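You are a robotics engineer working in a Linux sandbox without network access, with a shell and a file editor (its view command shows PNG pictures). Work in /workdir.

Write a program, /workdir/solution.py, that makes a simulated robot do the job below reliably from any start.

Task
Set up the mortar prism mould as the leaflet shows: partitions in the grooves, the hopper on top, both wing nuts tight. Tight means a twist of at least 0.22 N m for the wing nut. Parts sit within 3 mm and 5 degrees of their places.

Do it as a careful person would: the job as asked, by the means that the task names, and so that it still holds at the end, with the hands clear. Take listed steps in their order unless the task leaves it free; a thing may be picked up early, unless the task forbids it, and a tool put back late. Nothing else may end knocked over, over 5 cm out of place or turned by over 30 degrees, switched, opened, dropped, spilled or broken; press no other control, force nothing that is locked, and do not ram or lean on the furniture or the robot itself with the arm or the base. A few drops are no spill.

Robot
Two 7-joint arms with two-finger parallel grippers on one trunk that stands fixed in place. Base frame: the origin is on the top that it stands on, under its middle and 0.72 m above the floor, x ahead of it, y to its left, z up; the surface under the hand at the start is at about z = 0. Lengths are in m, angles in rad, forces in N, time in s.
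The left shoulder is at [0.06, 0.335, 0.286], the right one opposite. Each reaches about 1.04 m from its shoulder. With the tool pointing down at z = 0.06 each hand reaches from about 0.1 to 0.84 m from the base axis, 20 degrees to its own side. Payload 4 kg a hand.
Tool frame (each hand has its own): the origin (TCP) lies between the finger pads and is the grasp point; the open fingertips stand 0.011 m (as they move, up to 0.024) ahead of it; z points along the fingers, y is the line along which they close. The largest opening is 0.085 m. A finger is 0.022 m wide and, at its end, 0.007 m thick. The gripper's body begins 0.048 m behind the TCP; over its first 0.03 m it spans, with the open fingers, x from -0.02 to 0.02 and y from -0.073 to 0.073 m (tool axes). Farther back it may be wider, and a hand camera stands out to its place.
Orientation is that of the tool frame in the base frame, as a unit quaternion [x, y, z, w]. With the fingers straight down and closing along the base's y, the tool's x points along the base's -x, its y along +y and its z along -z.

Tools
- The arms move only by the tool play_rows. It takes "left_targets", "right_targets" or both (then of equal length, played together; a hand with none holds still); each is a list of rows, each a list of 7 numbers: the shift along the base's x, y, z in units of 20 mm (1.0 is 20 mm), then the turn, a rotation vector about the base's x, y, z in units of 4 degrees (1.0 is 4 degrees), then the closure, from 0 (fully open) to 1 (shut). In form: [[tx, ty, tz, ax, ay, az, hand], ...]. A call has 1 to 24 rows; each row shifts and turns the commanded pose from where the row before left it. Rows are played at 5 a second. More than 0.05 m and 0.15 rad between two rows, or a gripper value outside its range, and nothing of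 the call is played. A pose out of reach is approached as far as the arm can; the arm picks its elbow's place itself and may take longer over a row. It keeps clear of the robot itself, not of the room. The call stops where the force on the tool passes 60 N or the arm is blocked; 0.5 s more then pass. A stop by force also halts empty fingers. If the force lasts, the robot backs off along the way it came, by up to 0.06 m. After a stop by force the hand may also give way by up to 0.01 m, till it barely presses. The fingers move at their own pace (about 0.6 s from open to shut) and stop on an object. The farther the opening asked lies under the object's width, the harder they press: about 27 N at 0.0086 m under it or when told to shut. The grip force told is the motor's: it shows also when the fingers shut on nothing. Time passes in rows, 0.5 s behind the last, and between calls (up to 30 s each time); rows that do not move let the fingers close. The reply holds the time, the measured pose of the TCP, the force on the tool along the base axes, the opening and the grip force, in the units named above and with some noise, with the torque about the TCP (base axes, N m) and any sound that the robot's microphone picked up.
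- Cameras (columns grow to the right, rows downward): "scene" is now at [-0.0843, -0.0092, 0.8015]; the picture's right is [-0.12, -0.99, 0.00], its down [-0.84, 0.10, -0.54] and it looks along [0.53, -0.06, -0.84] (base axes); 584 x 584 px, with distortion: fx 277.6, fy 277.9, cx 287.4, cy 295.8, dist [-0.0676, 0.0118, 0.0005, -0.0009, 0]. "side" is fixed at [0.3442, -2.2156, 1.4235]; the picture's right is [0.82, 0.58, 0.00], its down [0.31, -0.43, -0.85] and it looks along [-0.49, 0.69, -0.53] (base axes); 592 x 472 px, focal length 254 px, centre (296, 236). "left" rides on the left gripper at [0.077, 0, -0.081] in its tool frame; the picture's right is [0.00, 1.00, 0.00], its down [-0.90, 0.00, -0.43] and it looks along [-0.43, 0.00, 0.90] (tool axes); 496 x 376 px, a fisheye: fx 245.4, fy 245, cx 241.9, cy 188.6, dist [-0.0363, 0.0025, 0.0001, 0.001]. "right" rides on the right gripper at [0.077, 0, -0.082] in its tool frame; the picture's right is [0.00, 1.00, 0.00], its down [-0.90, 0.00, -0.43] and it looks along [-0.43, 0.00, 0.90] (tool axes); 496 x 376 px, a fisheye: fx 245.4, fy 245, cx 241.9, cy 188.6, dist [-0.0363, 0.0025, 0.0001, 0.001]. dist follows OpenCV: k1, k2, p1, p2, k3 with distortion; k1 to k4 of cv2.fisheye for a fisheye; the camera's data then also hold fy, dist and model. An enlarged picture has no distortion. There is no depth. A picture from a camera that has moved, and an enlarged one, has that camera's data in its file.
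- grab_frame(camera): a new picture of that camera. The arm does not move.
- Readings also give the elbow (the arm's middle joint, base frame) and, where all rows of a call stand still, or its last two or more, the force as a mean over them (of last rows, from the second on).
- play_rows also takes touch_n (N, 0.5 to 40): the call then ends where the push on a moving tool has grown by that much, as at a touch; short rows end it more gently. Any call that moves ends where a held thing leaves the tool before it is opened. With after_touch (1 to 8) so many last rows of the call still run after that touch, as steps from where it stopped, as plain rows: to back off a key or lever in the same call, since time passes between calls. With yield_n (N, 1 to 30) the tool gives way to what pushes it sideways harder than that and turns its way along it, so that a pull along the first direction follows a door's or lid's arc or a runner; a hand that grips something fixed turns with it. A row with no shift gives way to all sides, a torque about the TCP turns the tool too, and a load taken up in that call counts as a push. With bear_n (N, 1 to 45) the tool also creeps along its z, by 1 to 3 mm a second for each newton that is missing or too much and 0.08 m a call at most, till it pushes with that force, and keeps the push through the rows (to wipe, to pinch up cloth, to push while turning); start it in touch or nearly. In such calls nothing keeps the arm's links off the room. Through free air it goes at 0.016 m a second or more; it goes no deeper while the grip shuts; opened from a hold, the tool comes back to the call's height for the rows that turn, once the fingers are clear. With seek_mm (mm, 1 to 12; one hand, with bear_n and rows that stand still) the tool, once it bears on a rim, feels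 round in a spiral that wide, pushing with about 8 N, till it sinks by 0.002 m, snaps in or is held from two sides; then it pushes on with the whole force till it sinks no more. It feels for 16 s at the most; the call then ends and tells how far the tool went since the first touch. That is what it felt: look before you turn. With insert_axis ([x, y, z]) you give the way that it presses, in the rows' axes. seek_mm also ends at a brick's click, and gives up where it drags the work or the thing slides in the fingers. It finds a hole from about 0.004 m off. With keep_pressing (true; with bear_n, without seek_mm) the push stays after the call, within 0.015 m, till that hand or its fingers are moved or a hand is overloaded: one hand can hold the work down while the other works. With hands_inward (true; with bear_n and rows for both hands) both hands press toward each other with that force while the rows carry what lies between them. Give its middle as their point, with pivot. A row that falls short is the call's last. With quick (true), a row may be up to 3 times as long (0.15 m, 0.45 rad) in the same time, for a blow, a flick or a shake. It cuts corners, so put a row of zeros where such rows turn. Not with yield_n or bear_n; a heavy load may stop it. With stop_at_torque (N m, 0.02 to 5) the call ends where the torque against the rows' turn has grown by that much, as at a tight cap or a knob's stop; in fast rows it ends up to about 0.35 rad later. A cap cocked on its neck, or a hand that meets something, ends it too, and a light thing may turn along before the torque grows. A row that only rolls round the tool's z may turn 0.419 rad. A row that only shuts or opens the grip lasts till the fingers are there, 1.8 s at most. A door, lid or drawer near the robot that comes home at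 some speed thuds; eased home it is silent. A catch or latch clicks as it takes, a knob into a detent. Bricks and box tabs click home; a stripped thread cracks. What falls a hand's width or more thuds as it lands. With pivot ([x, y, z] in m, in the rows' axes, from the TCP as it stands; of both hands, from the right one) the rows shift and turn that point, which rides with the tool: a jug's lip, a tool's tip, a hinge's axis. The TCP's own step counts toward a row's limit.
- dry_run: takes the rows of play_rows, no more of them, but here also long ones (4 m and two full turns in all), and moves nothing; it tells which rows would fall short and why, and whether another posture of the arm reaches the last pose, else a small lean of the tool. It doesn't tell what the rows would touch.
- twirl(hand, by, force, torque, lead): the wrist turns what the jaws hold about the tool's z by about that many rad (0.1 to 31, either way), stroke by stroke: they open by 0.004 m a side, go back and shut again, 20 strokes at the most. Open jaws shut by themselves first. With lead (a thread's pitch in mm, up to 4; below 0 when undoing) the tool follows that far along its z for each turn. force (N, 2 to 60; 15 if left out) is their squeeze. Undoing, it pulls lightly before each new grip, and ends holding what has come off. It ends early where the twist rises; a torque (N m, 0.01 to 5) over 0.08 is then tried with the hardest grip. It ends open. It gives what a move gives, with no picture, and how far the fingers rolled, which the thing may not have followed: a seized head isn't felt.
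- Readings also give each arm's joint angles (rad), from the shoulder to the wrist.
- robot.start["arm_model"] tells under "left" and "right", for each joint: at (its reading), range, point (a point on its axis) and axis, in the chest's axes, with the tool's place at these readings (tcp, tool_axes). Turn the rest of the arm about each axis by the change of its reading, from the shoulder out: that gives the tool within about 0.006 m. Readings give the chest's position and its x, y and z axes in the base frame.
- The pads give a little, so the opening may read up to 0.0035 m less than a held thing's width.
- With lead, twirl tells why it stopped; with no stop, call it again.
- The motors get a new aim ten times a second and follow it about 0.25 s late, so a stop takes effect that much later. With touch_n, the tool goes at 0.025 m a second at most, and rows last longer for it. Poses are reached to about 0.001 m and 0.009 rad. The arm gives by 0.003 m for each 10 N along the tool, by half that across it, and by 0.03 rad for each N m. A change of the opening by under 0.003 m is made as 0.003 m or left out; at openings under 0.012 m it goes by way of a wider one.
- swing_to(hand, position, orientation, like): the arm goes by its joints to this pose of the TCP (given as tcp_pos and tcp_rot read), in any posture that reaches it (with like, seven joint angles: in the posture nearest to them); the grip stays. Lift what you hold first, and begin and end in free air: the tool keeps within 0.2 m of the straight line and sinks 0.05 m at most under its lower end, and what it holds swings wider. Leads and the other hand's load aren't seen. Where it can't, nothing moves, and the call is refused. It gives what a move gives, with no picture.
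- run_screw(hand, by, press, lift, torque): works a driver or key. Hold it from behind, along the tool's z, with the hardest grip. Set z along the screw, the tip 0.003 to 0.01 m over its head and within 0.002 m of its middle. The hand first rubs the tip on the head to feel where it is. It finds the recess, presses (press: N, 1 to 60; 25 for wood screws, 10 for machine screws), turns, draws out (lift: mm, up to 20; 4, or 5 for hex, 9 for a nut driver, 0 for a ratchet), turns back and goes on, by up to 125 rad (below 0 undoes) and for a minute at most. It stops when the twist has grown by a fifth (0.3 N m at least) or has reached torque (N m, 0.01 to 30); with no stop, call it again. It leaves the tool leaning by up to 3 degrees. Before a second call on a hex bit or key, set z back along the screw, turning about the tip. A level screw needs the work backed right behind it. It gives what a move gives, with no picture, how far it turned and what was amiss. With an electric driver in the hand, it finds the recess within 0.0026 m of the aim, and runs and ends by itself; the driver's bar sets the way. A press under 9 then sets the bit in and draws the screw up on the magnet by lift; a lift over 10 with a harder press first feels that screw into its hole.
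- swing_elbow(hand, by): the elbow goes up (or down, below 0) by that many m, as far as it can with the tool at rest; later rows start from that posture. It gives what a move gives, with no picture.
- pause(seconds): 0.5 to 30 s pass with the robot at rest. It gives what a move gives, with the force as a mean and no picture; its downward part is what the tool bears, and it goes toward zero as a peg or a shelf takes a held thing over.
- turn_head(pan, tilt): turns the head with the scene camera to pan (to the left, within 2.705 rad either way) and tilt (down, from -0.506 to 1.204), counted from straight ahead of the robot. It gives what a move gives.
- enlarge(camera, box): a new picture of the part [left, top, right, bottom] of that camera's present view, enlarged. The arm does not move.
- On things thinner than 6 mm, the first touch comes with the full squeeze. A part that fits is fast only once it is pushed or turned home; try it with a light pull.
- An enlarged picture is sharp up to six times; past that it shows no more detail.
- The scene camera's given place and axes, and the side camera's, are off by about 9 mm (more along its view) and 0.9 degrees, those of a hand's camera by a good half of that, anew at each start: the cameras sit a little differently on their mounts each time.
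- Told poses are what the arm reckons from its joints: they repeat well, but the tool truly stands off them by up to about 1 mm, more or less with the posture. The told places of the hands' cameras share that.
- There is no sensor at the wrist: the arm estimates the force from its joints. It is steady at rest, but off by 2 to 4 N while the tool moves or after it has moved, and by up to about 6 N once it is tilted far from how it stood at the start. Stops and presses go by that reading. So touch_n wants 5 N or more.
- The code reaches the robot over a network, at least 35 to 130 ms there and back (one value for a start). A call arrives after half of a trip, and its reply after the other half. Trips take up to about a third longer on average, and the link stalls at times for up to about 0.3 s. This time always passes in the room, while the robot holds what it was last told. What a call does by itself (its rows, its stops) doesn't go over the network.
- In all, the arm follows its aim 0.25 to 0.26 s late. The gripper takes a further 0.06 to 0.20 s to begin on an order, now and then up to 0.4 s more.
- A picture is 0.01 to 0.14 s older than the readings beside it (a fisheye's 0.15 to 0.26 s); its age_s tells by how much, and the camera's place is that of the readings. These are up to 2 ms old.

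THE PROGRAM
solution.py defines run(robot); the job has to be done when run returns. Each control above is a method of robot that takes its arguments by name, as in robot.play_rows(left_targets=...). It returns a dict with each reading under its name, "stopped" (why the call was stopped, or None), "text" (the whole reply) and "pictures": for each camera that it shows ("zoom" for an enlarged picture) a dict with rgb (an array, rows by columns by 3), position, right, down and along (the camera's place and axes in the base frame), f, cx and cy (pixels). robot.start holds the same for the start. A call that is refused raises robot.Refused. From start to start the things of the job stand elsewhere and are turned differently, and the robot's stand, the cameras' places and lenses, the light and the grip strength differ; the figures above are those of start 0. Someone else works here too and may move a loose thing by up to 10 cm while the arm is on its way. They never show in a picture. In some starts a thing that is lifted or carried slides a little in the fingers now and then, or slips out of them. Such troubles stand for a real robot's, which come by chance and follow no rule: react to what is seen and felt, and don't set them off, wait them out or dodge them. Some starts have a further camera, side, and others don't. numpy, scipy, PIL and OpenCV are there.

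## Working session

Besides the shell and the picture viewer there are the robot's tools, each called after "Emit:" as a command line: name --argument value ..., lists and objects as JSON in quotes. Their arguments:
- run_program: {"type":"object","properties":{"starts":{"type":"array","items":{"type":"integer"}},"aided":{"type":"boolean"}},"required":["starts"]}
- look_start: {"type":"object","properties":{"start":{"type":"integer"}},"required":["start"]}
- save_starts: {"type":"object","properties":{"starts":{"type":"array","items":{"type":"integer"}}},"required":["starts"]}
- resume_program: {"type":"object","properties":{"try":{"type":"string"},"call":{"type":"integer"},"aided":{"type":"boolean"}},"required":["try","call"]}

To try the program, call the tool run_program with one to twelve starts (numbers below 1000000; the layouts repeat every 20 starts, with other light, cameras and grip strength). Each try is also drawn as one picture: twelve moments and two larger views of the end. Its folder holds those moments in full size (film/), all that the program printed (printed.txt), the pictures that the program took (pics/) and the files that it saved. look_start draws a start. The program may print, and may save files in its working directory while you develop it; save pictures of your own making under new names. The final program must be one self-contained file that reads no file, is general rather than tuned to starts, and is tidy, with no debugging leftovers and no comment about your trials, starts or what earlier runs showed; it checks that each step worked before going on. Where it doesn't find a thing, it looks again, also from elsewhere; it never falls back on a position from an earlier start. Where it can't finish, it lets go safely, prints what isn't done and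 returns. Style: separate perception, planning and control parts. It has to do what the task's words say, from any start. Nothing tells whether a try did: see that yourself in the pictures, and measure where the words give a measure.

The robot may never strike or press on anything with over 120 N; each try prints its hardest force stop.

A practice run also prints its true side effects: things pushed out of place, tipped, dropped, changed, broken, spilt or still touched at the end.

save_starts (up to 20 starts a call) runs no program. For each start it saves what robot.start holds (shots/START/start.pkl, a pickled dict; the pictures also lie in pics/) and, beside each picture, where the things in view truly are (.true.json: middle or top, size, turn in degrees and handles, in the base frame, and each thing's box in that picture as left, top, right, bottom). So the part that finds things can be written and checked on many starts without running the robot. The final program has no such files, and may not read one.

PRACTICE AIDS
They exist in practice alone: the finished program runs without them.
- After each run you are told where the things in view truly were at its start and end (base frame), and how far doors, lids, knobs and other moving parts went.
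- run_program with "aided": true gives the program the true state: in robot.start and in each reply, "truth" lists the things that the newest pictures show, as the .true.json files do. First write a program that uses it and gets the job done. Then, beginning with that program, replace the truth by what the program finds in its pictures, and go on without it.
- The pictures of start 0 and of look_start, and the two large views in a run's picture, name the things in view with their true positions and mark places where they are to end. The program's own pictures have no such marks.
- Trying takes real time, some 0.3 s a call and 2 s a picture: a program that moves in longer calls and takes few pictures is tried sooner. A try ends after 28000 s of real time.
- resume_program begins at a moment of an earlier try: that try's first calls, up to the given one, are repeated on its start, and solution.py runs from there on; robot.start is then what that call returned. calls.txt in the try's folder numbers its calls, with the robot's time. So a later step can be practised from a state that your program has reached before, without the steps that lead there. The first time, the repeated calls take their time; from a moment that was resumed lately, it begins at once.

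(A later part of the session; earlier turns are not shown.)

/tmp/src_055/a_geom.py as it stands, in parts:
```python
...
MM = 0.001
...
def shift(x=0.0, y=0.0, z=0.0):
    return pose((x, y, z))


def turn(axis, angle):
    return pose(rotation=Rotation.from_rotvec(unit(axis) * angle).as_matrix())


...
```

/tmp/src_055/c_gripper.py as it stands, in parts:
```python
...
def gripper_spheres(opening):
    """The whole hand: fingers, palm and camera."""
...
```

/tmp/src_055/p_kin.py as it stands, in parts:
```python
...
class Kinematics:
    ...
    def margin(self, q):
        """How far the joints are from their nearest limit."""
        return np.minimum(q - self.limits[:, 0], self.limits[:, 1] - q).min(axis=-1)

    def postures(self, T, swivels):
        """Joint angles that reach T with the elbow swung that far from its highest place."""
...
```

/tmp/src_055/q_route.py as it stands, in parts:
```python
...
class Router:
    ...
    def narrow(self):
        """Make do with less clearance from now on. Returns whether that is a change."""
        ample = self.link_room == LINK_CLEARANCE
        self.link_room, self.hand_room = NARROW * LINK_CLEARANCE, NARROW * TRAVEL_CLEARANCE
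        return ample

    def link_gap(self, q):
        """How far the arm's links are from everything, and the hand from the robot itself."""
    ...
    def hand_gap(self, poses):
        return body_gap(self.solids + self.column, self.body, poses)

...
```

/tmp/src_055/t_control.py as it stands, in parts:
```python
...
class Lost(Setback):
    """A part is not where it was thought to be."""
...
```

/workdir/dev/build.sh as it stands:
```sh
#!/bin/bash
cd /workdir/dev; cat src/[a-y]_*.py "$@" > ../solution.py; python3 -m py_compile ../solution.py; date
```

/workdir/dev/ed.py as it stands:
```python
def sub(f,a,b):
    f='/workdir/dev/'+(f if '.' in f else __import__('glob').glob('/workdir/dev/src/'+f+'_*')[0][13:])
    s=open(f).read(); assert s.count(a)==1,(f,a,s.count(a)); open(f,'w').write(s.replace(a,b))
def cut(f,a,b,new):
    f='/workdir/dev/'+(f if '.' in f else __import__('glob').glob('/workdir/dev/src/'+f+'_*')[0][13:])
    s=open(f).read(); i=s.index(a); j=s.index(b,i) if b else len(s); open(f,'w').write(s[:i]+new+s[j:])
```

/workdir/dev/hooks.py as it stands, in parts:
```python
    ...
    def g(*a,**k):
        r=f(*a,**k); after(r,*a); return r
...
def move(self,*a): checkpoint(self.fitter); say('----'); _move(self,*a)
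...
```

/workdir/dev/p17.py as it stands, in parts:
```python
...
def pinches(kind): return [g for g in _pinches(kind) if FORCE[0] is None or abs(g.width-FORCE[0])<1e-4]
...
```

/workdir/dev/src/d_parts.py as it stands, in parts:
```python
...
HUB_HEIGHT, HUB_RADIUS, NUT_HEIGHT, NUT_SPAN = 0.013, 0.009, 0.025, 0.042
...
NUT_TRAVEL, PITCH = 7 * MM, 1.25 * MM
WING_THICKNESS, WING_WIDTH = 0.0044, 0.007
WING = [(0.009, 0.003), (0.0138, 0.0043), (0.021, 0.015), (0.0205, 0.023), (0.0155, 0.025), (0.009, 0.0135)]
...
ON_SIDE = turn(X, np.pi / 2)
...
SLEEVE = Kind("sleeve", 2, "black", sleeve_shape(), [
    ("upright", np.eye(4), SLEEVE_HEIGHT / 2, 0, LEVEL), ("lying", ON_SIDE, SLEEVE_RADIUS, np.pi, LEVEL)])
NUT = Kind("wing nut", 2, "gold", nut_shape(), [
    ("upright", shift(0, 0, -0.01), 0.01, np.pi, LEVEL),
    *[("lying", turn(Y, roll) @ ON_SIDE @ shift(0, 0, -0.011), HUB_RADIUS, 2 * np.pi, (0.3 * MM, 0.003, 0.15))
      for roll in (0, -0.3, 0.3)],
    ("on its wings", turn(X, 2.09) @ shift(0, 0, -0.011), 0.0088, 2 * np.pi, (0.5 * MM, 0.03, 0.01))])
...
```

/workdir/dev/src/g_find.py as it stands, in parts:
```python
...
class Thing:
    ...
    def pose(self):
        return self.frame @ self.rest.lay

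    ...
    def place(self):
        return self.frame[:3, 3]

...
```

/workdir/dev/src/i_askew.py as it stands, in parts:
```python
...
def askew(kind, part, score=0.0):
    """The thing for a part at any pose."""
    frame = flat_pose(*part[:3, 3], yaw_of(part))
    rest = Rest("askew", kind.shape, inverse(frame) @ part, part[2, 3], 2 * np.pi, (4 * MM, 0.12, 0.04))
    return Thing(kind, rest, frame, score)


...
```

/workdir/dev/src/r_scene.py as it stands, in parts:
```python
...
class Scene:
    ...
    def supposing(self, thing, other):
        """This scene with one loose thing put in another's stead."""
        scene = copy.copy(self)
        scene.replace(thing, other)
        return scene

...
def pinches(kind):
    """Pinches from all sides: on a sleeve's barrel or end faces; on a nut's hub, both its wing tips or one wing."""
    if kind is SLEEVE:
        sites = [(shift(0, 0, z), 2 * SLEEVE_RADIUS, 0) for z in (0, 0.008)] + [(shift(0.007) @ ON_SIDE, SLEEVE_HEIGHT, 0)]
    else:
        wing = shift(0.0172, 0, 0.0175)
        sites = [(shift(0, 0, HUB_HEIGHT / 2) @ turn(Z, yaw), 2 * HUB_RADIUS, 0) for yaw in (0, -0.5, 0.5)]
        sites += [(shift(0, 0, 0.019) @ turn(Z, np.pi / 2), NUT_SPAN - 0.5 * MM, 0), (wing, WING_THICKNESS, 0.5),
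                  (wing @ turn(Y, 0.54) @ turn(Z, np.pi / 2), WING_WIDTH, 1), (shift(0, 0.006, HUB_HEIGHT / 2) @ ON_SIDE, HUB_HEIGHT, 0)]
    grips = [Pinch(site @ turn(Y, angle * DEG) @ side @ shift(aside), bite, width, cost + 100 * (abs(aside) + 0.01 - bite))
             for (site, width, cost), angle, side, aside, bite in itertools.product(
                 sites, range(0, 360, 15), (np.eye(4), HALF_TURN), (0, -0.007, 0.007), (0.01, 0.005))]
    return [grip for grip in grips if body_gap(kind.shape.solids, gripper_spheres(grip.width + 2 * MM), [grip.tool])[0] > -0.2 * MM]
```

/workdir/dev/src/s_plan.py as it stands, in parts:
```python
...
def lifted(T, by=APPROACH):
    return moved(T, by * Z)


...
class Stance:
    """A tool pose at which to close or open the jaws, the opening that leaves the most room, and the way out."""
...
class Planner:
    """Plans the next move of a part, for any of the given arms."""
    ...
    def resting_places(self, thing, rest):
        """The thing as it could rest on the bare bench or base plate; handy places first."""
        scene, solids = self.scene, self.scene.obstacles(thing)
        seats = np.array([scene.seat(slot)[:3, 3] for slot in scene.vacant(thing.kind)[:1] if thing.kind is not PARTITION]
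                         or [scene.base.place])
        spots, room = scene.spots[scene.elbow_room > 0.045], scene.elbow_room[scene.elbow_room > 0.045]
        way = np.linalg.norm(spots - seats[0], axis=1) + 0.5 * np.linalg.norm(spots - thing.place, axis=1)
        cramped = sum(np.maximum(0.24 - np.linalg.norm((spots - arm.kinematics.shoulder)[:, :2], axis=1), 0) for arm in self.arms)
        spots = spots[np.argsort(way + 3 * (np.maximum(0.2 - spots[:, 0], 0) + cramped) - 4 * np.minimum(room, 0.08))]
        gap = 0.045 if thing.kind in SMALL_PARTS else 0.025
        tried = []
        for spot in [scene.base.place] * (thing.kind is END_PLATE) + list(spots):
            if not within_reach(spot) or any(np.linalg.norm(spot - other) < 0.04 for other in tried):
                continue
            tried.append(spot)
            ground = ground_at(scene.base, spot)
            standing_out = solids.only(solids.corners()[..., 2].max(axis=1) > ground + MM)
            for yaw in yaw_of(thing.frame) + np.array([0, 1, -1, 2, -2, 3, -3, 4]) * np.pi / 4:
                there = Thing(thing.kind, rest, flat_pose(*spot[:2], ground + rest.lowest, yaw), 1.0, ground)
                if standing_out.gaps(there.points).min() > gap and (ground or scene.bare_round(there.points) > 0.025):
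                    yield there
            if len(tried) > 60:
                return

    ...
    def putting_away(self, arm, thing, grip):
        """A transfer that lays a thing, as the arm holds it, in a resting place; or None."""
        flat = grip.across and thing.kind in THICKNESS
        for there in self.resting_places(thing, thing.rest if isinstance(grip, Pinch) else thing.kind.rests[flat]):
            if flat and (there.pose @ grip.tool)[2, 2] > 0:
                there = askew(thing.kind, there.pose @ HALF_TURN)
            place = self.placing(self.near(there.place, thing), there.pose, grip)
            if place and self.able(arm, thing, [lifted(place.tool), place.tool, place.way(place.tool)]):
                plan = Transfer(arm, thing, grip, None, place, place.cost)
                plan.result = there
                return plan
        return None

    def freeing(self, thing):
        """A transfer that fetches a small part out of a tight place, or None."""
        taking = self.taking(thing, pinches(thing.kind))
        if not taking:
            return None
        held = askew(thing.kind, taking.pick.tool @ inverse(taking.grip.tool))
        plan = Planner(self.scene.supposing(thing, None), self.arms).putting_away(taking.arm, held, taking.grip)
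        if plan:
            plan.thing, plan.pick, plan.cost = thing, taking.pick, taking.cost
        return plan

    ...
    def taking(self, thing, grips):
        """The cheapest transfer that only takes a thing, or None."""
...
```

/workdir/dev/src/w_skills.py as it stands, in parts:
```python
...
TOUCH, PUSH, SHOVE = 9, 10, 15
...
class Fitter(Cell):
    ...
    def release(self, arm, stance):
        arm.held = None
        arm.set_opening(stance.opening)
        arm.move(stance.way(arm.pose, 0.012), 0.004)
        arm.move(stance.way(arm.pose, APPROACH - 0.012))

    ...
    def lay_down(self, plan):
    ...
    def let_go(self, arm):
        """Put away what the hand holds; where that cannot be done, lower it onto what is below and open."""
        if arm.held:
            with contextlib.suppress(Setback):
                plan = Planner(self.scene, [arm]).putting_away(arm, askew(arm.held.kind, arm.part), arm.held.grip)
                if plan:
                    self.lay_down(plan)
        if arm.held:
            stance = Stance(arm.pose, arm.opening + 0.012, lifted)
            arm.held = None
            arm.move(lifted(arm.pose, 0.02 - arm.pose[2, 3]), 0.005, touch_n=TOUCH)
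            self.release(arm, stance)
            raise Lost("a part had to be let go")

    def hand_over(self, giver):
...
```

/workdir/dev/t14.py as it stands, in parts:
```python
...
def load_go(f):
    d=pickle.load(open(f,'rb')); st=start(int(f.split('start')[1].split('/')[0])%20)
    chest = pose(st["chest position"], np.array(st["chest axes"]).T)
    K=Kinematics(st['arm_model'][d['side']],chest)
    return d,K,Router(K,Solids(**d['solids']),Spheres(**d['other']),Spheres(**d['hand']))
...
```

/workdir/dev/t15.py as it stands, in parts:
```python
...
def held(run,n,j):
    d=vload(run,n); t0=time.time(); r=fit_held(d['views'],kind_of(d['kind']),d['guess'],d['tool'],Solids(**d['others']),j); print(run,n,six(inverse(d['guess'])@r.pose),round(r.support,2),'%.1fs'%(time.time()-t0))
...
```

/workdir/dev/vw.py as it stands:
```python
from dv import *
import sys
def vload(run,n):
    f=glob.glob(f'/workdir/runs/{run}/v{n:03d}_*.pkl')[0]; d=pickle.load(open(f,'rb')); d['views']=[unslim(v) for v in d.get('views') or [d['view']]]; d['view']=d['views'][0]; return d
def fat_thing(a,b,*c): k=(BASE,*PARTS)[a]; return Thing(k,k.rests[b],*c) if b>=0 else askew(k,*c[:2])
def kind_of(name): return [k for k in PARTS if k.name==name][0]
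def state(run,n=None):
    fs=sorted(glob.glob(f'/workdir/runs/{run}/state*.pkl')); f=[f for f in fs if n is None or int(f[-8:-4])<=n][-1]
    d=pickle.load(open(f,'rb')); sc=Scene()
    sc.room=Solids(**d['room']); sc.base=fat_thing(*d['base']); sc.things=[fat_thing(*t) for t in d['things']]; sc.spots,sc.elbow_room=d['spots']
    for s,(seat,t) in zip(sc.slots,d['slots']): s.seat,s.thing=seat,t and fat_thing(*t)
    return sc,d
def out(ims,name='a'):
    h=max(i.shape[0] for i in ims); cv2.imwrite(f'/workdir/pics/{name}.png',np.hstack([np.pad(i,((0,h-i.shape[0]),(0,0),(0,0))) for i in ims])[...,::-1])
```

```bash
cd /workdir/dev; export OMP_NUM_THREADS=1; python3 - <<'E'
from ed import *
sub('r','''        wing = shift(0.0172, 0, 0.0175)
        sites = [(shift(0, 0, HUB_HEIGHT / 2) @ turn(Z, yaw), 2 * HUB_RADIUS, 0) for yaw in (0, -0.5, 0.5)]
        sites += [(shift(0, 0, 0.019) @ turn(Z, np.pi / 2), NUT_SPAN - 0.5 * MM, 0), (wing, WING_THICKNESS, 0.5),
                  (wing @ turn(Y, 0.54) @ turn(Z, np.pi / 2), WING_WIDTH, 1), (shift(0, 0.006, HUB_HEIGHT / 2) @ ON_SIDE, HUB_HEIGHT, 0)]
''','''        sites = [(shift(0, 0, HUB_HEIGHT / 2) @ turn(Z, yaw), 2 * HUB_RADIUS, 0) for yaw in (0, -0.5, 0.5)]
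        sites += [(shift(0, 0, 0.019) @ turn(Z, np.pi / 2), NUT_SPAN, 0.5), (shift(0.0172, 0, 0.0175), WING_THICKNESS, 0.5),
                  (shift(0, 0.006, HUB_HEIGHT / 2) @ ON_SIDE, HUB_HEIGHT, 0)]
''')
sub('r','gripper_spheres(grip.width + 2 * MM), [grip.tool])[0] > -0.2 * MM]','gripper_spheres(grip.width + 3 * MM), [grip.tool])[0] > -0.2 * MM]')
sub('d','WING_THICKNESS, WING_WIDTH = 0.0044, 0.007','WING_THICKNESS = 0.0044')
E
grep -n WING_WIDTH src/*.py; cat t14.py; ls ../runs/060_start2/go*; python3 - <<'E'
from t7 import *
import collections
print(collections.Counter(round(g.width*1e3,1) for g in pinches(NUT)), collections.Counter(round(g.width*1e3,1) for g in pinches(SLEEVE)))
E
```

```text
from vw import *
def load_go(f):
    d=pickle.load(open(f,'rb')); st=start(int(f.split('start')[1].split('/')[0])%20)
    chest = pose(st["chest position"], np.array(st["chest axes"]).T)
    K=Kinematics(st['arm_model'][d['side']],chest)
    return d,K,Router(K,Solids(**d['solids']),Spheres(**d['other']),Spheres(**d['hand']))
if __name__=='__main__':
  for f in sys.argv[1:]:
    d,K,R=load_go('/workdir/runs/'+f)
    r=R.best_route(d['q'],d['pose'],d['goals'],d['then'])
    print(f,d['side'],d['q'].round(1),d['pose'][:3,3].round(3),r and (len(r.before),len(r.after)))
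    q=d['q']
    for T,q2 in (r.swings if r else ()):
        sw=np.linspace(q,q2,30); tools=K.forward(sw)[0]
        stray=np.linalg.norm(tools[:,:3,3]-np.linspace(tools[0,:3,3],tools[-1,:3,3],30),axis=1).max()
        print('   ->',T[:3,3].round(3),q2.round(1),'stray %.3f sink %.3f tilt %.0f %.0f %.0f margin %.2f'%(stray,tools[[0,-1],2,3].min()-tools[:,2,3].min(),*np.arccos(-np.array([tools[0,2,2],tools[:,2,2].max(),tools[-1,2,2]]))/DEG,K.margin(q2[None])[0]),'gap %.3f'%R.link_gap(sw).min()); q=q2
../runs/060_start2/go0108.pkl
../runs/060_start2/go0109.pkl
Counter({18.0: 616, 42.0: 288, 4.4: 152, 13.0: 74}) Counter({22.0: 576, 26.0: 288})
```

```bash
cd /workdir/dev; cat src/q_route.py src/t_control.py
```

```text
JOINT_MARGIN = 0.12
LINK_CLEARANCE, TRAVEL_CLEARANCE, NARROW = 0.015, 0.012, 0.4
TRUNK = box(-0.16, 0.05, -0.05, 0.05, 0, 0.9)


def least_gap(solids, centres, radii):
    """For each row of sphere centres, the least distance of its spheres to the solids."""
    middle = (centres.min(axis=1) + centres.max(axis=1)) / 2
    extent = (np.linalg.norm(centres - middle[:, None], axis=2) + radii).max(axis=1)
    near = solids.gaps(middle) < extent + 0.05
    least = np.full(len(centres), 0.05)
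    for i in np.flatnonzero(near.any(axis=1)):
        rows = near[i]
        gaps = solids.only([i]).gaps(centres[rows].reshape(-1, 3)).reshape(rows.sum(), -1) - radii
        least[rows] = np.minimum(least[rows], gaps.min(axis=1))
    return least


def carried(body, poses):
    """The body's sphere centres at each of the poses."""
    poses = np.asarray(poses)
    return body.centres @ poses[:, :3, :3].transpose(0, 2, 1) + poses[:, None, :3, 3]


def body_gap(solids, body, poses):
    return least_gap(solids, carried(body, poses), body.radii)


def sphere_gap(centres, radii, others, other_radii):
    between = np.linalg.norm(centres[:, :, None] - others[..., None, :, :], axis=3)
    return (between - radii[:, None] - other_radii).min(axis=(1, 2))


def link_spheres(kinematics, q):
    """Sphere centres along upper arm, forearm and wrist for rows of joint angles, and their radii."""
    tools, points, _ = kinematics.forward(q)
    shoulder, elbow, wrist, flange = points[:, 1], points[:, 3], points[:, 5], points[:, 6]
    chain = [shoulder + s * (elbow - shoulder) for s in np.linspace(0.3, 1, 7)]
    chain += [elbow + s * (wrist - elbow) for s in np.linspace(0.2, 1, 7)]
    chain += [wrist + s * (flange - wrist) for s in np.linspace(0.3, 0.95, 4)]
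    radii = [0.052] * 5 + [0.06, 0.072, 0.058] + [0.05] * 5 + [0.058] + [0.048] * 4
    return np.stack(chain, axis=1), np.array(radii), tools


def straight(A, B, extra_turn=0.0, step=0.04, turn_step=0.13):
    """Tool poses from A to B; the roll about the tool's z is changed by extra_turn."""
    axis = np.cross(A[:3, 2], B[:3, 2])
    lean = unit(axis) * np.arctan2(np.linalg.norm(axis), A[:3, 2] @ B[:3, 2])
    rest = (Rotation.from_rotvec(lean).as_matrix() @ A[:3, :3]).T @ B[:3, :3]
    roll = np.arctan2(rest[1, 0], rest[0, 0]) + extra_turn
    if distance(A, B) < 1e-4 and np.linalg.norm(lean) < 1e-3:
        turn_step *= 2.5
    n = int(np.ceil(max(distance(A, B) / step, np.hypot(roll, np.linalg.norm(lean)) / turn_step, 1e-3)))
    shares = np.arange(1, n + 1)[:, None] / n
    poses = np.tile(np.eye(4), (n, 1, 1))
    poses[:, :3, 3] = A[:3, 3] + shares * (B[:3, 3] - A[:3, 3])
    poses[:, :3, :3] = (Rotation.from_rotvec(shares * lean).as_matrix() @ A[:3, :3]
                        @ Rotation.from_rotvec(shares * roll * Z).as_matrix())
    return list(poses)


def through(poses, step=0.04):
    return [T for A, B in zip(poses, poses[1:]) for T in straight(A, B, step=step)]


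class Route:
    """Tool poses to follow, with swings by the joints (each to a pose and a posture) between two stretches."""

    def __init__(self, before, swings=(), after=()):
        self.before, self.swings, self.after = list(before), list(swings), list(after)

    def __len__(self):
        return len(self.before) + len(self.after) + 20 * len(self.swings)


def raised(T, height, x=None, y=None):
    return pose([T[0, 3] if x is None else x, T[1, 3] if y is None else y, max(T[2, 3], height)], T[:3, :3])


class Router:
    """Finds postures and routes for one arm among fixed solids and the other arm."""

    def __init__(self, kinematics, solids, other_arm, body):
        self.kinematics, self.other_arm, self.body = kinematics, other_arm, body
        self.link_room, self.hand_room = LINK_CLEARANCE, TRAVEL_CLEARANCE
        self.refused = []
        x, y, z = kinematics.shoulder
        self.inward = -np.sign(y)
        self.column = cylinder(x, y, 0.05, 0, z + 0.06)
        self.solids = solids + TRUNK + cylinder(x, -y, 0.052, 0, z + 0.06)

    def narrow(self):
        """Make do with less clearance from now on. Returns whether that is a change."""
        ample = self.link_room == LINK_CLEARANCE
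        self.link_room, self.hand_room = NARROW * LINK_CLEARANCE, NARROW * TRAVEL_CLEARANCE
        return ample

    def link_gap(self, q):
        """How far the arm's links are from everything, and the hand from the robot itself."""
        centres, radii, tools = link_spheres(self.kinematics, q)
        hand = carried(Spheres(self.body.centres[::4], self.body.radii[::4]), tools), self.body.radii[::4]
        other = self.other_arm.centres, self.other_arm.radii
        return np.min([least_gap(self.solids, centres, radii),
                       least_gap(self.column, centres[:, 10:], radii[10:]) + 0.01,
                       sphere_gap(centres, radii, *other), sphere_gap(*hand, *other) + 0.008,
                       sphere_gap(*hand, centres[:, :7], radii[:7])], axis=0)

    def hand_gap(self, poses):
        return body_gap(self.solids + self.column, self.body, poses)

    def trace(self, q, poses):
        """The joint angles along tool poses, for each row of q, and whether the arm can follow."""
        trail, able = [], np.ones(len(q), bool)
        floor = np.minimum(JOINT_MARGIN, self.kinematics.margin(q) - 0.01)
        for T in poses:
            before = q
            q, error = self.kinematics.settle(q, T, 2)
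            able &= (error < 0.002) & (self.kinematics.margin(q) > floor) & (np.abs(q - before).max(axis=1) < 0.45)
            trail.append(q)
            if not able.any():
                break
        return np.stack(trail, axis=1), able

    def awkwardness(self, q):
        """Least for an elbow that is high and inward, with shoulder and wrist bent the usual way."""
        elbow = self.kinematics.forward(q)[1][:, 3]
        return -3 * elbow[:, 2] - self.inward * elbow[:, 1] + 0.8 * (q[:, 1] < 0) + 0.8 * (q[:, 5] < 0)

    def postures(self, T, then=()):
        """Clear postures at T from which the tool can go on through `then`, the best first."""
        q = self.kinematics.postures(T, np.linspace(-1.5, 1.5, 21))
        q = q[self.kinematics.margin(q) > JOINT_MARGIN + 0.04]
        if not len(q):
            return q
        trail, able = self.trace(q, [T] + through([T, *then]))
        q, trail = q[able], trail[able]
        if not len(q):
            return q
        ends = trail[:, [0, trail.shape[1] // 2, -1]]
        gap = self.link_gap(ends.reshape(-1, 7)).reshape(len(q), -1).min(axis=1)
        order = np.argsort(self.awkwardness(q) - 20 * gap - 2 * np.minimum(self.kinematics.margin(trail).min(axis=1), 0.6))
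        return q[order[gap[order] > self.link_room + 0.003]]

    def follows(self, q, poses, then=()):
        """The joint angles at the last pose, if the links stay clear all the way and through `then`."""
        trail, able = self.trace(q[None], poses + through([poses[-1], *then]))
        if not able[0]:
            return None
        gaps = self.link_gap(np.vstack([q, trail[0]]))
        return trail[0, len(poses) - 1] if gaps.min() > min(self.link_room, gaps[0] - MM) else None

    def can_swing(self, first, last, clear):
        """Whether a swing between two postures keeps near the straight line, level and clear."""
        if any(np.abs([first, last] - ends)[:, :4].max() < 0.7 for ends in self.refused):
            return False
        swing = np.linspace(first, last, 30)
        tools = self.kinematics.forward(swing)[0]
        stray = tools[:, :3, 3] - np.linspace(tools[0, :3, 3], tools[-1, :3, 3], 30)
        if (np.linalg.norm(stray, axis=1).max() > (0.1 if self.refused else 0.17)
                or tools[:, 2, 3].min() < tools[[0, -1], 2, 3].min() - 0.04
                or tools[:, 2, 2].max() > tools[[0, -1], 2, 2].max() + 0.3):
            return False
        gaps = self.link_gap(swing)
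        return gaps.min() > min(self.link_room, gaps[0] - MM) and clear(tools)

    def easier_posture(self, q, T):
        """A much less awkward posture for the same tool pose, to which the arm can swing; or None."""
        limit = self.awkwardness(q[None])[0] - 0.35
        return next((other for other in self.postures(T)[:8] if self.awkwardness(other[None])[0] < limit
                     and self.can_swing(q, other, lambda tools: self.hand_gap(tools).min() > 2 * TRAVEL_CLEARANCE)), None)

    def swing_chain(self, first, lasts, hubs, clear):
        """A short chain of swings from `first` to one of `lasts`, by way of the hubs; None if none is found."""
        nodes = np.vstack([first, lasts, *hubs])
        apart = np.linalg.norm((nodes[:, None] - nodes) * (1, 1, 1, 1, 0.7, 0.7, 0.3), axis=2)
        left = apart[:, 1:len(lasts) + 1].min(axis=1)
        queue, done = [(0.0, 0.0, [0])], set()
        for _ in range(1500):
            while queue and queue[0][2][-1] in done:
                heapq.heappop(queue)
            if not queue:
                break
            _, cost, chain = heapq.heappop(queue)
            if len(chain) > 1 and not self.can_swing(*nodes[chain[-2:]], clear):
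                continue
            if 0 < chain[-1] <= len(lasts):
                return nodes[chain[1:]]
            done.add(chain[-1])
            for node, step in enumerate(0.5 + apart[chain[-1]] ** 2):
                heapq.heappush(queue, (cost + step + 2 * left[node], cost + step, chain + [node]))
        return None

    def route(self, q, start, goal, then=(), swings=0):
        """A clear route from the present pose to the goal, with no swing, one or several; or None."""
        ends = self.hand_gap([start, goal])
        if ends[1] < 0:
            return None
        limits = np.minimum(ends - MM, self.hand_room)

        def clear(poses):
            away = np.linalg.norm(np.array(poses)[:, None, :3, 3] - [start[:3, 3], goal[:3, 3]], axis=2)
            return (self.hand_gap(poses) > np.minimum((limits + 0.05 * away).min(axis=1), self.hand_room)).all()

        def distinct(poses):
            return poses[:1] + [B for A, B in zip(poses, poses[1:]) if distance(A, B) > MM]

        def legs(A, B):
            lift, drop = raised(start, A[2, 3]), raised(goal, B[2, 3])
            return through(distinct([start, lift, A]), 0.03), through(distinct([B, drop, goal]), 0.03)

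        mid_y = self.kinematics.shoulder[1] + 0.2 * self.inward
        stations = [(start, goal)] + [(raised(start, h), raised(goal, h)) for h in (0.15, 0.2, 0.3)]
        stations += [(raised(start, h, x, y), raised(goal, h, x, y))
                     for h in (0.2, 0.3) for x, y in ((0.36, None), (0.38, mid_y), (0.45, mid_y))]
        for A, B in stations if not swings else ():
            out, back = legs(A, B)
            roll = rotation_between(A, B) @ A[:3, 2]
            for extra in (0.0, -2 * np.pi * np.sign(roll)):
                poses = out + straight(A, B, extra) + back
                if clear(poses) and self.follows(q, poses, then) is not None:
                    return Route(poses)

        arrivals = self.postures(goal, then) if swings else ()
        for A, B in (stations[2:] if swings == 1 else stations[:4]) if len(arrivals) else ():
            out, back = legs(A, B)
            first = self.follows(q, out) if out else q
            if first is None or not clear(out + [B] + back):
                continue
            trail, able = self.trace(arrivals[:12], [goal] + back[::-1] + [B])
            lasts = [last for last in trail[able, -1] if self.follows(last, [B] + back, then) is not None]
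            if not lasts or min(A[2, 3], B[2, 3]) < 0.12:
                continue
            turned = [turn(Z, yaw) @ A for yaw in np.arange(6) * np.pi / 3]
            hubs = [A, B] + [raised(T, 0.28, 0.42, y) for T in turned for y in (mid_y, mid_y + 0.2 * self.inward)]
            chain = self.swing_chain(first, lasts, [self.postures(T)[::3] for T in hubs if swings > 1], clear)
            if chain is not None:
                return Route(out, zip([*self.kinematics.forward(chain)[0][:-1], B], chain), back)
        return None

    def way_out(self, q, start):
        """A short move that takes the hand clear of what it stands close to, or the joints off their limits; or None."""
        def freedom(poses, joints):
            return np.minimum(self.hand_gap(poses) / self.hand_room, 1.5).mean() + min(4 * self.kinematics.margin(joints[None])[0], 2.5)

        best, least = (freedom([start], q) + 0.15, None), min(self.hand_gap([start])[0], self.hand_room)
        for bearing, (out, up) in itertools.product(np.arange(12) * np.pi / 6, ((0.04, 0.02), (0.07, 0.04), (0.05, 0))):
            poses = straight(start, moved(start, turn(Z, bearing)[:3, :3] @ (out, 0, up)), step=0.01)
            joints = self.follows(q, poses) if self.hand_gap(poses).min() > least - 0.2 * MM else None
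            if joints is not None and freedom(poses, joints) > best[0]:
                best = freedom(poses, joints), poses
        return best[1]

    def best_route(self, q, start, goals, then):
        """A route to one of the goals: an early one, by a short way, if possible without a swing."""
        for swings in (0, 1, 2):
            best = None
            for rank, goal in enumerate(goals):
                if best and best[0] < 2 * rank + len(straight(start, goal)):
                    continue
                route = self.route(q, start, goal, then, swings)
                if route and (not best or 2 * rank + len(route) < best[0]):
                    best = 2 * rank + len(route), route
            if best:
                return best[1]
        return None


# ======================================================================
# Control: one arm with its gripper and camera
# ======================================================================

STRETCH = 9


class Setback(Exception):
    """A step did not go as planned."""


class Refused(Setback):
    """The robot refuses a call."""


class Blocked(Setback):
    """An arm finds no clear way."""


class Lost(Setback):
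    """A part is not where it was thought to be."""


class Jammed(Lost):
    """The jaws cannot get round a part, or it does not come free."""


class Link:
    """The connection to the robot, with its newest readings."""

    def __init__(self, robot):
        self.robot, self.readings = robot, dict(robot.start)

    def call(self, name, **arguments):
        try:
            reply = getattr(self.robot, name)(**arguments)
        except self.robot.Refused as refusal:
            raise Refused(f"{name} was refused: {refusal}") from None
        self.readings.update(reply)
        return reply


class Held:
    """A part in the jaws: its pose in the tool frame, and the least opening that still holds it."""

    def __init__(self, kind, grip, in_tool):
        self.kind, self.grip, self.in_tool = kind, grip, in_tool
        self.least = 0.6 * THICKNESS.get(kind, grip.width) - 2 * MM


class Arm:
    def __init__(self, link, side):
        self.link, self.side = link, side
        start = link.robot.start
        chest = pose(start["chest position"], np.array(start["chest axes"]).T)
        self.kinematics = Kinematics(start["arm_model"][side], chest)
        self.mount = Mount()
        self.lens = View(start["pictures"][side], Mount())
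        self.lens_in_tool = inverse(self.pose) @ self.lens.told
        self.closure = 1 - min(self.opening / FULL_OPENING, 1)
        self.held, self.other, self.parked_body, self.base_frame = None, None, None, None

    def reading(self, name):
        return self.link.readings[f"{self.side}_{name}"]

    @property
    def pose(self):
        return pose(self.reading("tcp_pos"), Rotation.from_quat(self.reading("tcp_rot")).as_matrix())

    @property
    def joints(self):
        return np.array(self.reading("joint angles"))

    @property
    def opening(self):
        return float(np.clip(self.reading("opening"), 0, FULL_OPENING))

    @property
    def force(self):
        return np.array(self.reading("ft_force"))

    @property
    def twist(self):
        return self.reading("moment")[2]

    @property
    def part(self):
        """The pose of the held part."""
        return self.pose @ self.held.in_tool

    def tool_for(self, part):
        """The tool pose that brings the held part to that pose."""
        return part @ inverse(self.held.in_tool)

    def rows_to(self, poses):
        rows, last = [], self.pose
        for T in poses:
            rows.append([*(T[:3, 3] - last[:3, 3]) / 0.02, *rotation_between(last, T) / (4 * DEG), self.closure])
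            last = T
        return [[float(v) for v in row] for row in rows]

    def order(self, name, **arguments):
        """One call that moves this arm. Returns why it stopped early, if it did."""
        stopped = self.link.call(name, **arguments)["stopped"]
        for arm in (self, self.other):
            if arm.held and arm.opening < arm.held.least:
                name, arm.held = arm.held.kind.name, None
                raise Lost(f"the {name} slipped out of the jaws")
        return stopped

    def play(self, poses, **options):
        """Lead the tool through the poses. A held part that only shifts in the jaws does not end the move."""
        jolts = 0
        while poses:
            poses = straight(self.pose, poses[0], step=0.048, turn_step=0.145) + poses[1:]
            part, poses = poses[:24], poses[24:]
            stopped = self.order("play_rows", **{f"{self.side}_targets": self.rows_to(part)}, **options)
            if stopped and "left the tool" in stopped and jolts < 5:
                reached = np.argmin([distance(T, self.pose) + 0.1 * angle_between(T, self.pose) for T in part])
                poses, jolts = part[reached:] + poses, jolts + 1
            elif stopped:
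                return stopped
        return None

    def set_opening(self, opening):
        self.closure = float(np.clip(1 - opening / FULL_OPENING, 0, 1))
        self.rest(1)

    def rest(self, rows=2, **options):
        still = [[0.0] * 6 + [self.closure]] * rows
        return self.order("play_rows", **{f"{self.side}_targets": still}, **options)

    def move(self, goal, step=0.03, **options):
        return self.play(straight(self.pose, goal, step=step), **options)

    def roll(self, angle, step=0.27, **options):
        """Turn the tool about its own z."""
        angles = np.linspace(0, angle, int(np.ceil(abs(angle) / step)) + 1)[1:]
        return self.play([self.pose @ turn(Z, a) for a in angles], **options)

    def travel(self, poses, still_clear):
        """Play the poses stretch by stretch, as long as the rest is clear from the posture that the arm has come to."""
        for i in range(0, len(poses), STRETCH):
            if i and not still_clear(poses[i:]):
                return False
            stopped = self.play(poses[i:i + STRETCH])
            if stopped:
                raise Setback(f"the {self.side} arm was stopped: {stopped}")
        return True

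    def swing(self, T, joints):
        stopped = self.order("swing_to", hand=self.side, position=T[:3, 3].tolist(), like=joints.tolist(),
                             orientation=Rotation.from_matrix(T[:3, :3]).as_quat().tolist())
        if stopped and "left the tool" not in stopped:
            raise Setback(f"the {self.side} arm was stopped: {stopped}")
        return not stopped

    def links(self):
        """The arm from its foot to its wrist, as spheres."""
        centres, radii, _ = link_spheres(self.kinematics, self.joints[None])
        x, y, z = self.kinematics.shoulder
        return Spheres(centres[0], radii) + Spheres(lattice([x], [y], np.linspace(0.03, z, 7)), 0.05)

    def hand(self):
        """The hand and what it holds, as spheres in the tool frame."""
        load = self.held.kind.spheres.at(self.held.in_tool) if self.held else Spheres()
        return gripper_spheres(round(self.opening, 3)) + load

    def body(self):
        return self.links() + self.hand().at(self.pose)

    def view(self, picture):
        return View(picture, self.mount, gripper_solids(self.opening).at(self.pose), self.links() + self.other.body())

    def look_around(self):
        """A whole picture from the hand's camera."""
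        return self.view(self.link.call("grab_frame", camera=self.side)["pictures"][self.side])

    def look(self, points, margin=8):
        """An enlarged picture of the points from the hand's camera."""
        pixels = self.lens.project(points, self.pose @ self.lens_in_tool @ self.mount.error)
        size = np.array([self.lens.width, self.lens.height])
        pixels = np.clip(pixels, 0, size)
        low, high = pixels.min(axis=0) - margin, pixels.max(axis=0) + margin
        half = np.clip((high - low).max() / 2, 42, 170)
        middle = np.clip((low + high) / 2, half, size - half)
        frame = [int(v) for v in (*(middle - half), *(middle + half))]
        picture = self.link.call("enlarge", camera=self.side, box=frame)["pictures"]["zoom"]
        return self.view(picture)
```

```bash
cd /workdir/dev; export OMP_NUM_THREADS=1; python3 - <<'E'
from t14 import *
for f in ('go0108','go0109'):
    d,K,R=load_go('/workdir/runs/060_start2/%s.pkl'%f)
    q=d['q']; print(d['side'],q.round(2),d['pose'][:3,3].round(3),d['pose'][:3,2].round(2),'goal',d['goals'][0][:3,3].round(3),d['goals'][0][:3,2].round(2),len(d['goals']),len(d['then']))
    print('hand gap',R.hand_gap([d['pose'],d['goals'][0]]),'link',R.link_gap(q[None]),'margin',K.margin(q[None]))
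    P=R.postures(d['goals'][0],d['then']); print('postures',len(P),P[:3].round(1), R.link_gap(P) if len(P) else '')
    R.narrow(); P=R.postures(d['goals'][0],d['then']); print('narrow',len(P))
    print(np.array(d['other']['centres']).round(2)[[0,6,13,17]])
E
sed -n '/^ 106 /,/^ 113 /p' ../runs/060_start2/log.txt | cut -c1-200
```

```text
left [ 1.14  0.77  0.78  1.67 -0.79  0.92  1.21] [ 0.455 -0.016  0.098] [ 0.04 -0.13 -0.99] goal [ 0.216 -0.417  0.079] [ 0.04 -0.13 -0.99] 1 1
hand gap [0.05   0.0415] link [0.05] margin [0.8567]
postures 20 [[ 1.3  1.3 -0.5  0.2  0.5  1.4 -0.2]
 [ 1.3  1.4 -0.6  0.2  0.6  1.5 -0.2]
 [ 1.3  1.4 -0.8  0.2  0.8  1.5 -0.2]] [0.0308 0.0316 0.0323 0.0329 0.0335 0.034  0.028  0.0341 0.0341 0.024  0.0196 0.0332 0.0324 0.0338 0.0314 0.0341 0.0341 0.0274 0.0231 0.0186]
narrow 21
[[ 0.07 -0.34  0.41]
 [ 0.09 -0.34  0.71]
 [ 0.33 -0.49  0.59]
 [ 0.33 -0.49  0.43]]
left [ 1.14  0.77  0.78  1.67 -0.79  0.92  1.21] [ 0.455 -0.016  0.098] [ 0.04 -0.13 -0.99] goal [ 0.216 -0.417  0.079] [ 0.04 -0.13 -0.99] 1 1
hand gap [0.05   0.0416] link [0.05] margin [0.8567]
postures 20 [[ 1.3  1.3 -0.5  0.2  0.5  1.4 -0.2]
 [ 1.3  1.4 -0.6  0.2  0.6  1.5 -0.2]
 [ 1.3  1.4 -0.8  0.2  0.8  1.5 -0.2]] [0.0324 0.0332 0.0339 0.0346 0.0352 0.0355 0.0289 0.0355 0.0355 0.0247 0.0203 0.0348 0.034  0.0355 0.0325 0.0355 0.0355 0.0285 0.0241 0.0195]
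narrow 21
[[ 0.07 -0.34  0.41]
 [ 0.09 -0.34  0.71]
 [ 0.33 -0.49  0.59]
 [ 0.33 -0.49  0.43]]
 106 p25 219s   grasp w=0.0133 28.9
 108 p25 221s    narrow or way out False
 108 p25 221s SETBACK Blocked('the left arm finds no clear way')
 109 p26 221s      truth [([0.448, -0.016, 0.072], -71.0, 90)] [ 0.4658 -0.0242  0.009 ]
 109 p26 221s    narrow or way out False
 113 p26 234s SETBACK Lost('a part had to be let go')
```

```bash
cd /workdir/dev; export OMP_NUM_THREADS=1; python3 - <<'E'
from ed import *
sub('s','''        cramped = sum(np.maximum(0.24 - np.linalg.norm((spots - arm.kinematics.shoulder)[:, :2], axis=1), 0) for arm in self.arms)
        spots = spots[np.argsort(way + 3 * (np.maximum(0.2 - spots[:, 0], 0) + cramped) - 4 * np.minimum(room, 0.08))]
''','''        reach = {arm: np.linalg.norm((spots - arm.kinematics.shoulder)[:, :2], axis=1) for arm in (self.arms[0], self.arms[0].other)}
        cramped = sum(np.maximum(0.24 - away, 0) for away in reach.values()) + np.maximum(0.2 - spots[:, 0], 0)
        far = np.maximum(np.min([reach[arm] for arm in self.arms], axis=0) - 0.65, 0)
        spots = spots[np.argsort(way + 3 * (cramped + far) - 4 * np.minimum(room, 0.08))]
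''')
sub('s','''        """A transfer that lays a thing, as the arm holds it, in a resting place; or None."""''','''        """The transfers that lay a thing, as the arm holds it, in a resting place."""''')
sub('s','''                plan.result = there
                return plan
        return None

    def freeing''','''                plan.result = there
                yield plan

    def freeing''')
sub('s','''        plan = Planner(self.scene.supposing(thing, None), self.arms).putting_away(taking.arm, held, taking.grip)
''','''        plan = next(Planner(self.scene.supposing(thing, None), [taking.arm]).putting_away(taking.arm, held, taking.grip), None)
''')
sub('w','''        if arm.held:
            with contextlib.suppress(Setback):
                plan = Planner(self.scene, [arm]).putting_away(arm, askew(arm.held.kind, arm.part), arm.held.grip)
                if plan:
                    self.lay_down(plan)
        if arm.held:
            stance = Stance(arm.pose, arm.opening + 0.012, lifted)
            arm.held = None
            arm.move(lifted(arm.pose, 0.02 - arm.pose[2, 3]), 0.005, touch_n=TOUCH)
            self.release(arm, stance)
            raise Lost("a part had to be let go")
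''','''        if not arm.held:
            return
        plans = Planner(self.scene, [arm]).putting_away(arm, askew(arm.held.kind, arm.part), arm.held.grip)
        for plan in itertools.islice(plans, 0, 12, 3):
            with contextlib.suppress(Blocked):
                return self.lay_down(plan)
        stance = Stance(arm.pose, arm.opening + 0.012, lifted)
        arm.held = None
        arm.move(lifted(arm.pose, 0.02 - arm.pose[2, 3]), 0.005, touch_n=TOUCH)
        self.release(arm, stance)
        raise Lost("a part had to be let go")
''')
E
grep -n "putting_away" src/*.py; cat layouts.py | head -20; timeout 500 python3 t7.py 2 9 2>&1 | tail -30 | cut -c1-200
```

```text
src/s_plan.py:219:    def putting_away(self, arm, thing, grip):
src/s_plan.py:237:        plan = next(Planner(self.scene.supposing(thing, None), [taking.arm]).putting_away(taking.arm, held, taking.grip), None)
src/w_skills.py:185:        plans = Planner(self.scene, [arm]).putting_away(arm, askew(arm.held.kind, arm.part), arm.held.grip)
HOPPERS= {0: [0.473, -0.386], 1: [0.356, -0.428], 2: [0.352, -0.32], 3: [0.427, -0.37], 4: [0.319, -0.387], 5: [0.398, -0.375], 6: [0.264, -0.324], 7: [0.372, -0.408], 8: [0.38, -0.373], 9: [0.249, -0.144], 10: [0.284, -0.379], 11: [0.258, -0.172], 12: [0.308, -0.31], 13: [0.426, -0.358], 14: [0.318, -0.323], 15: [0.305, -0.388], 16: [0.277, -0.342], 17: [0.35, -0.35], 18: [0.274, -0.172], 19: [0.377, -0.183]}
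def layout(robot):
    c=[x['centre'][:2] for x in robot.start['truth'] if 'hopper' in x['name']][0]
    return min(HOPPERS,key=lambda s:np.hypot(*np.subtract(HOPPERS[s],c)))
2 10s eR p-35|eL p-35 r-5|pL r8|pL|pL|pL r-15|hR|sR|sR b|st(0.48,-0.29)wR p-25 x|wR|st(0.48,0.26)wL p-10 r8 x|wL
9 16s eL p-35|st(0.33,0.11)eL r8 c8.0|eR p-35 c4.2|pL|pL|pL p-12 r4|EDGES partition|hL|sL|sL|st(0.39,-0.12)wR|wR|st(0.45,-0.12)wR|wL
```

```bash
cd /workdir/dev; export OMP_NUM_THREADS=1; python3 - <<'E'
from ed import *
sub('w','''            with contextlib.suppress(Blocked):
                return self.lay_down(plan)
''','''            try:
                return self.lay_down(plan)
            except Setback:
                if not arm.held:
                    raise
''')
E
echo 'LIMIT=2600' > lim.py; ./build.sh hooks.py layouts.py inject.py lim.py
```

```text
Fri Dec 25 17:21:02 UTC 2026
```

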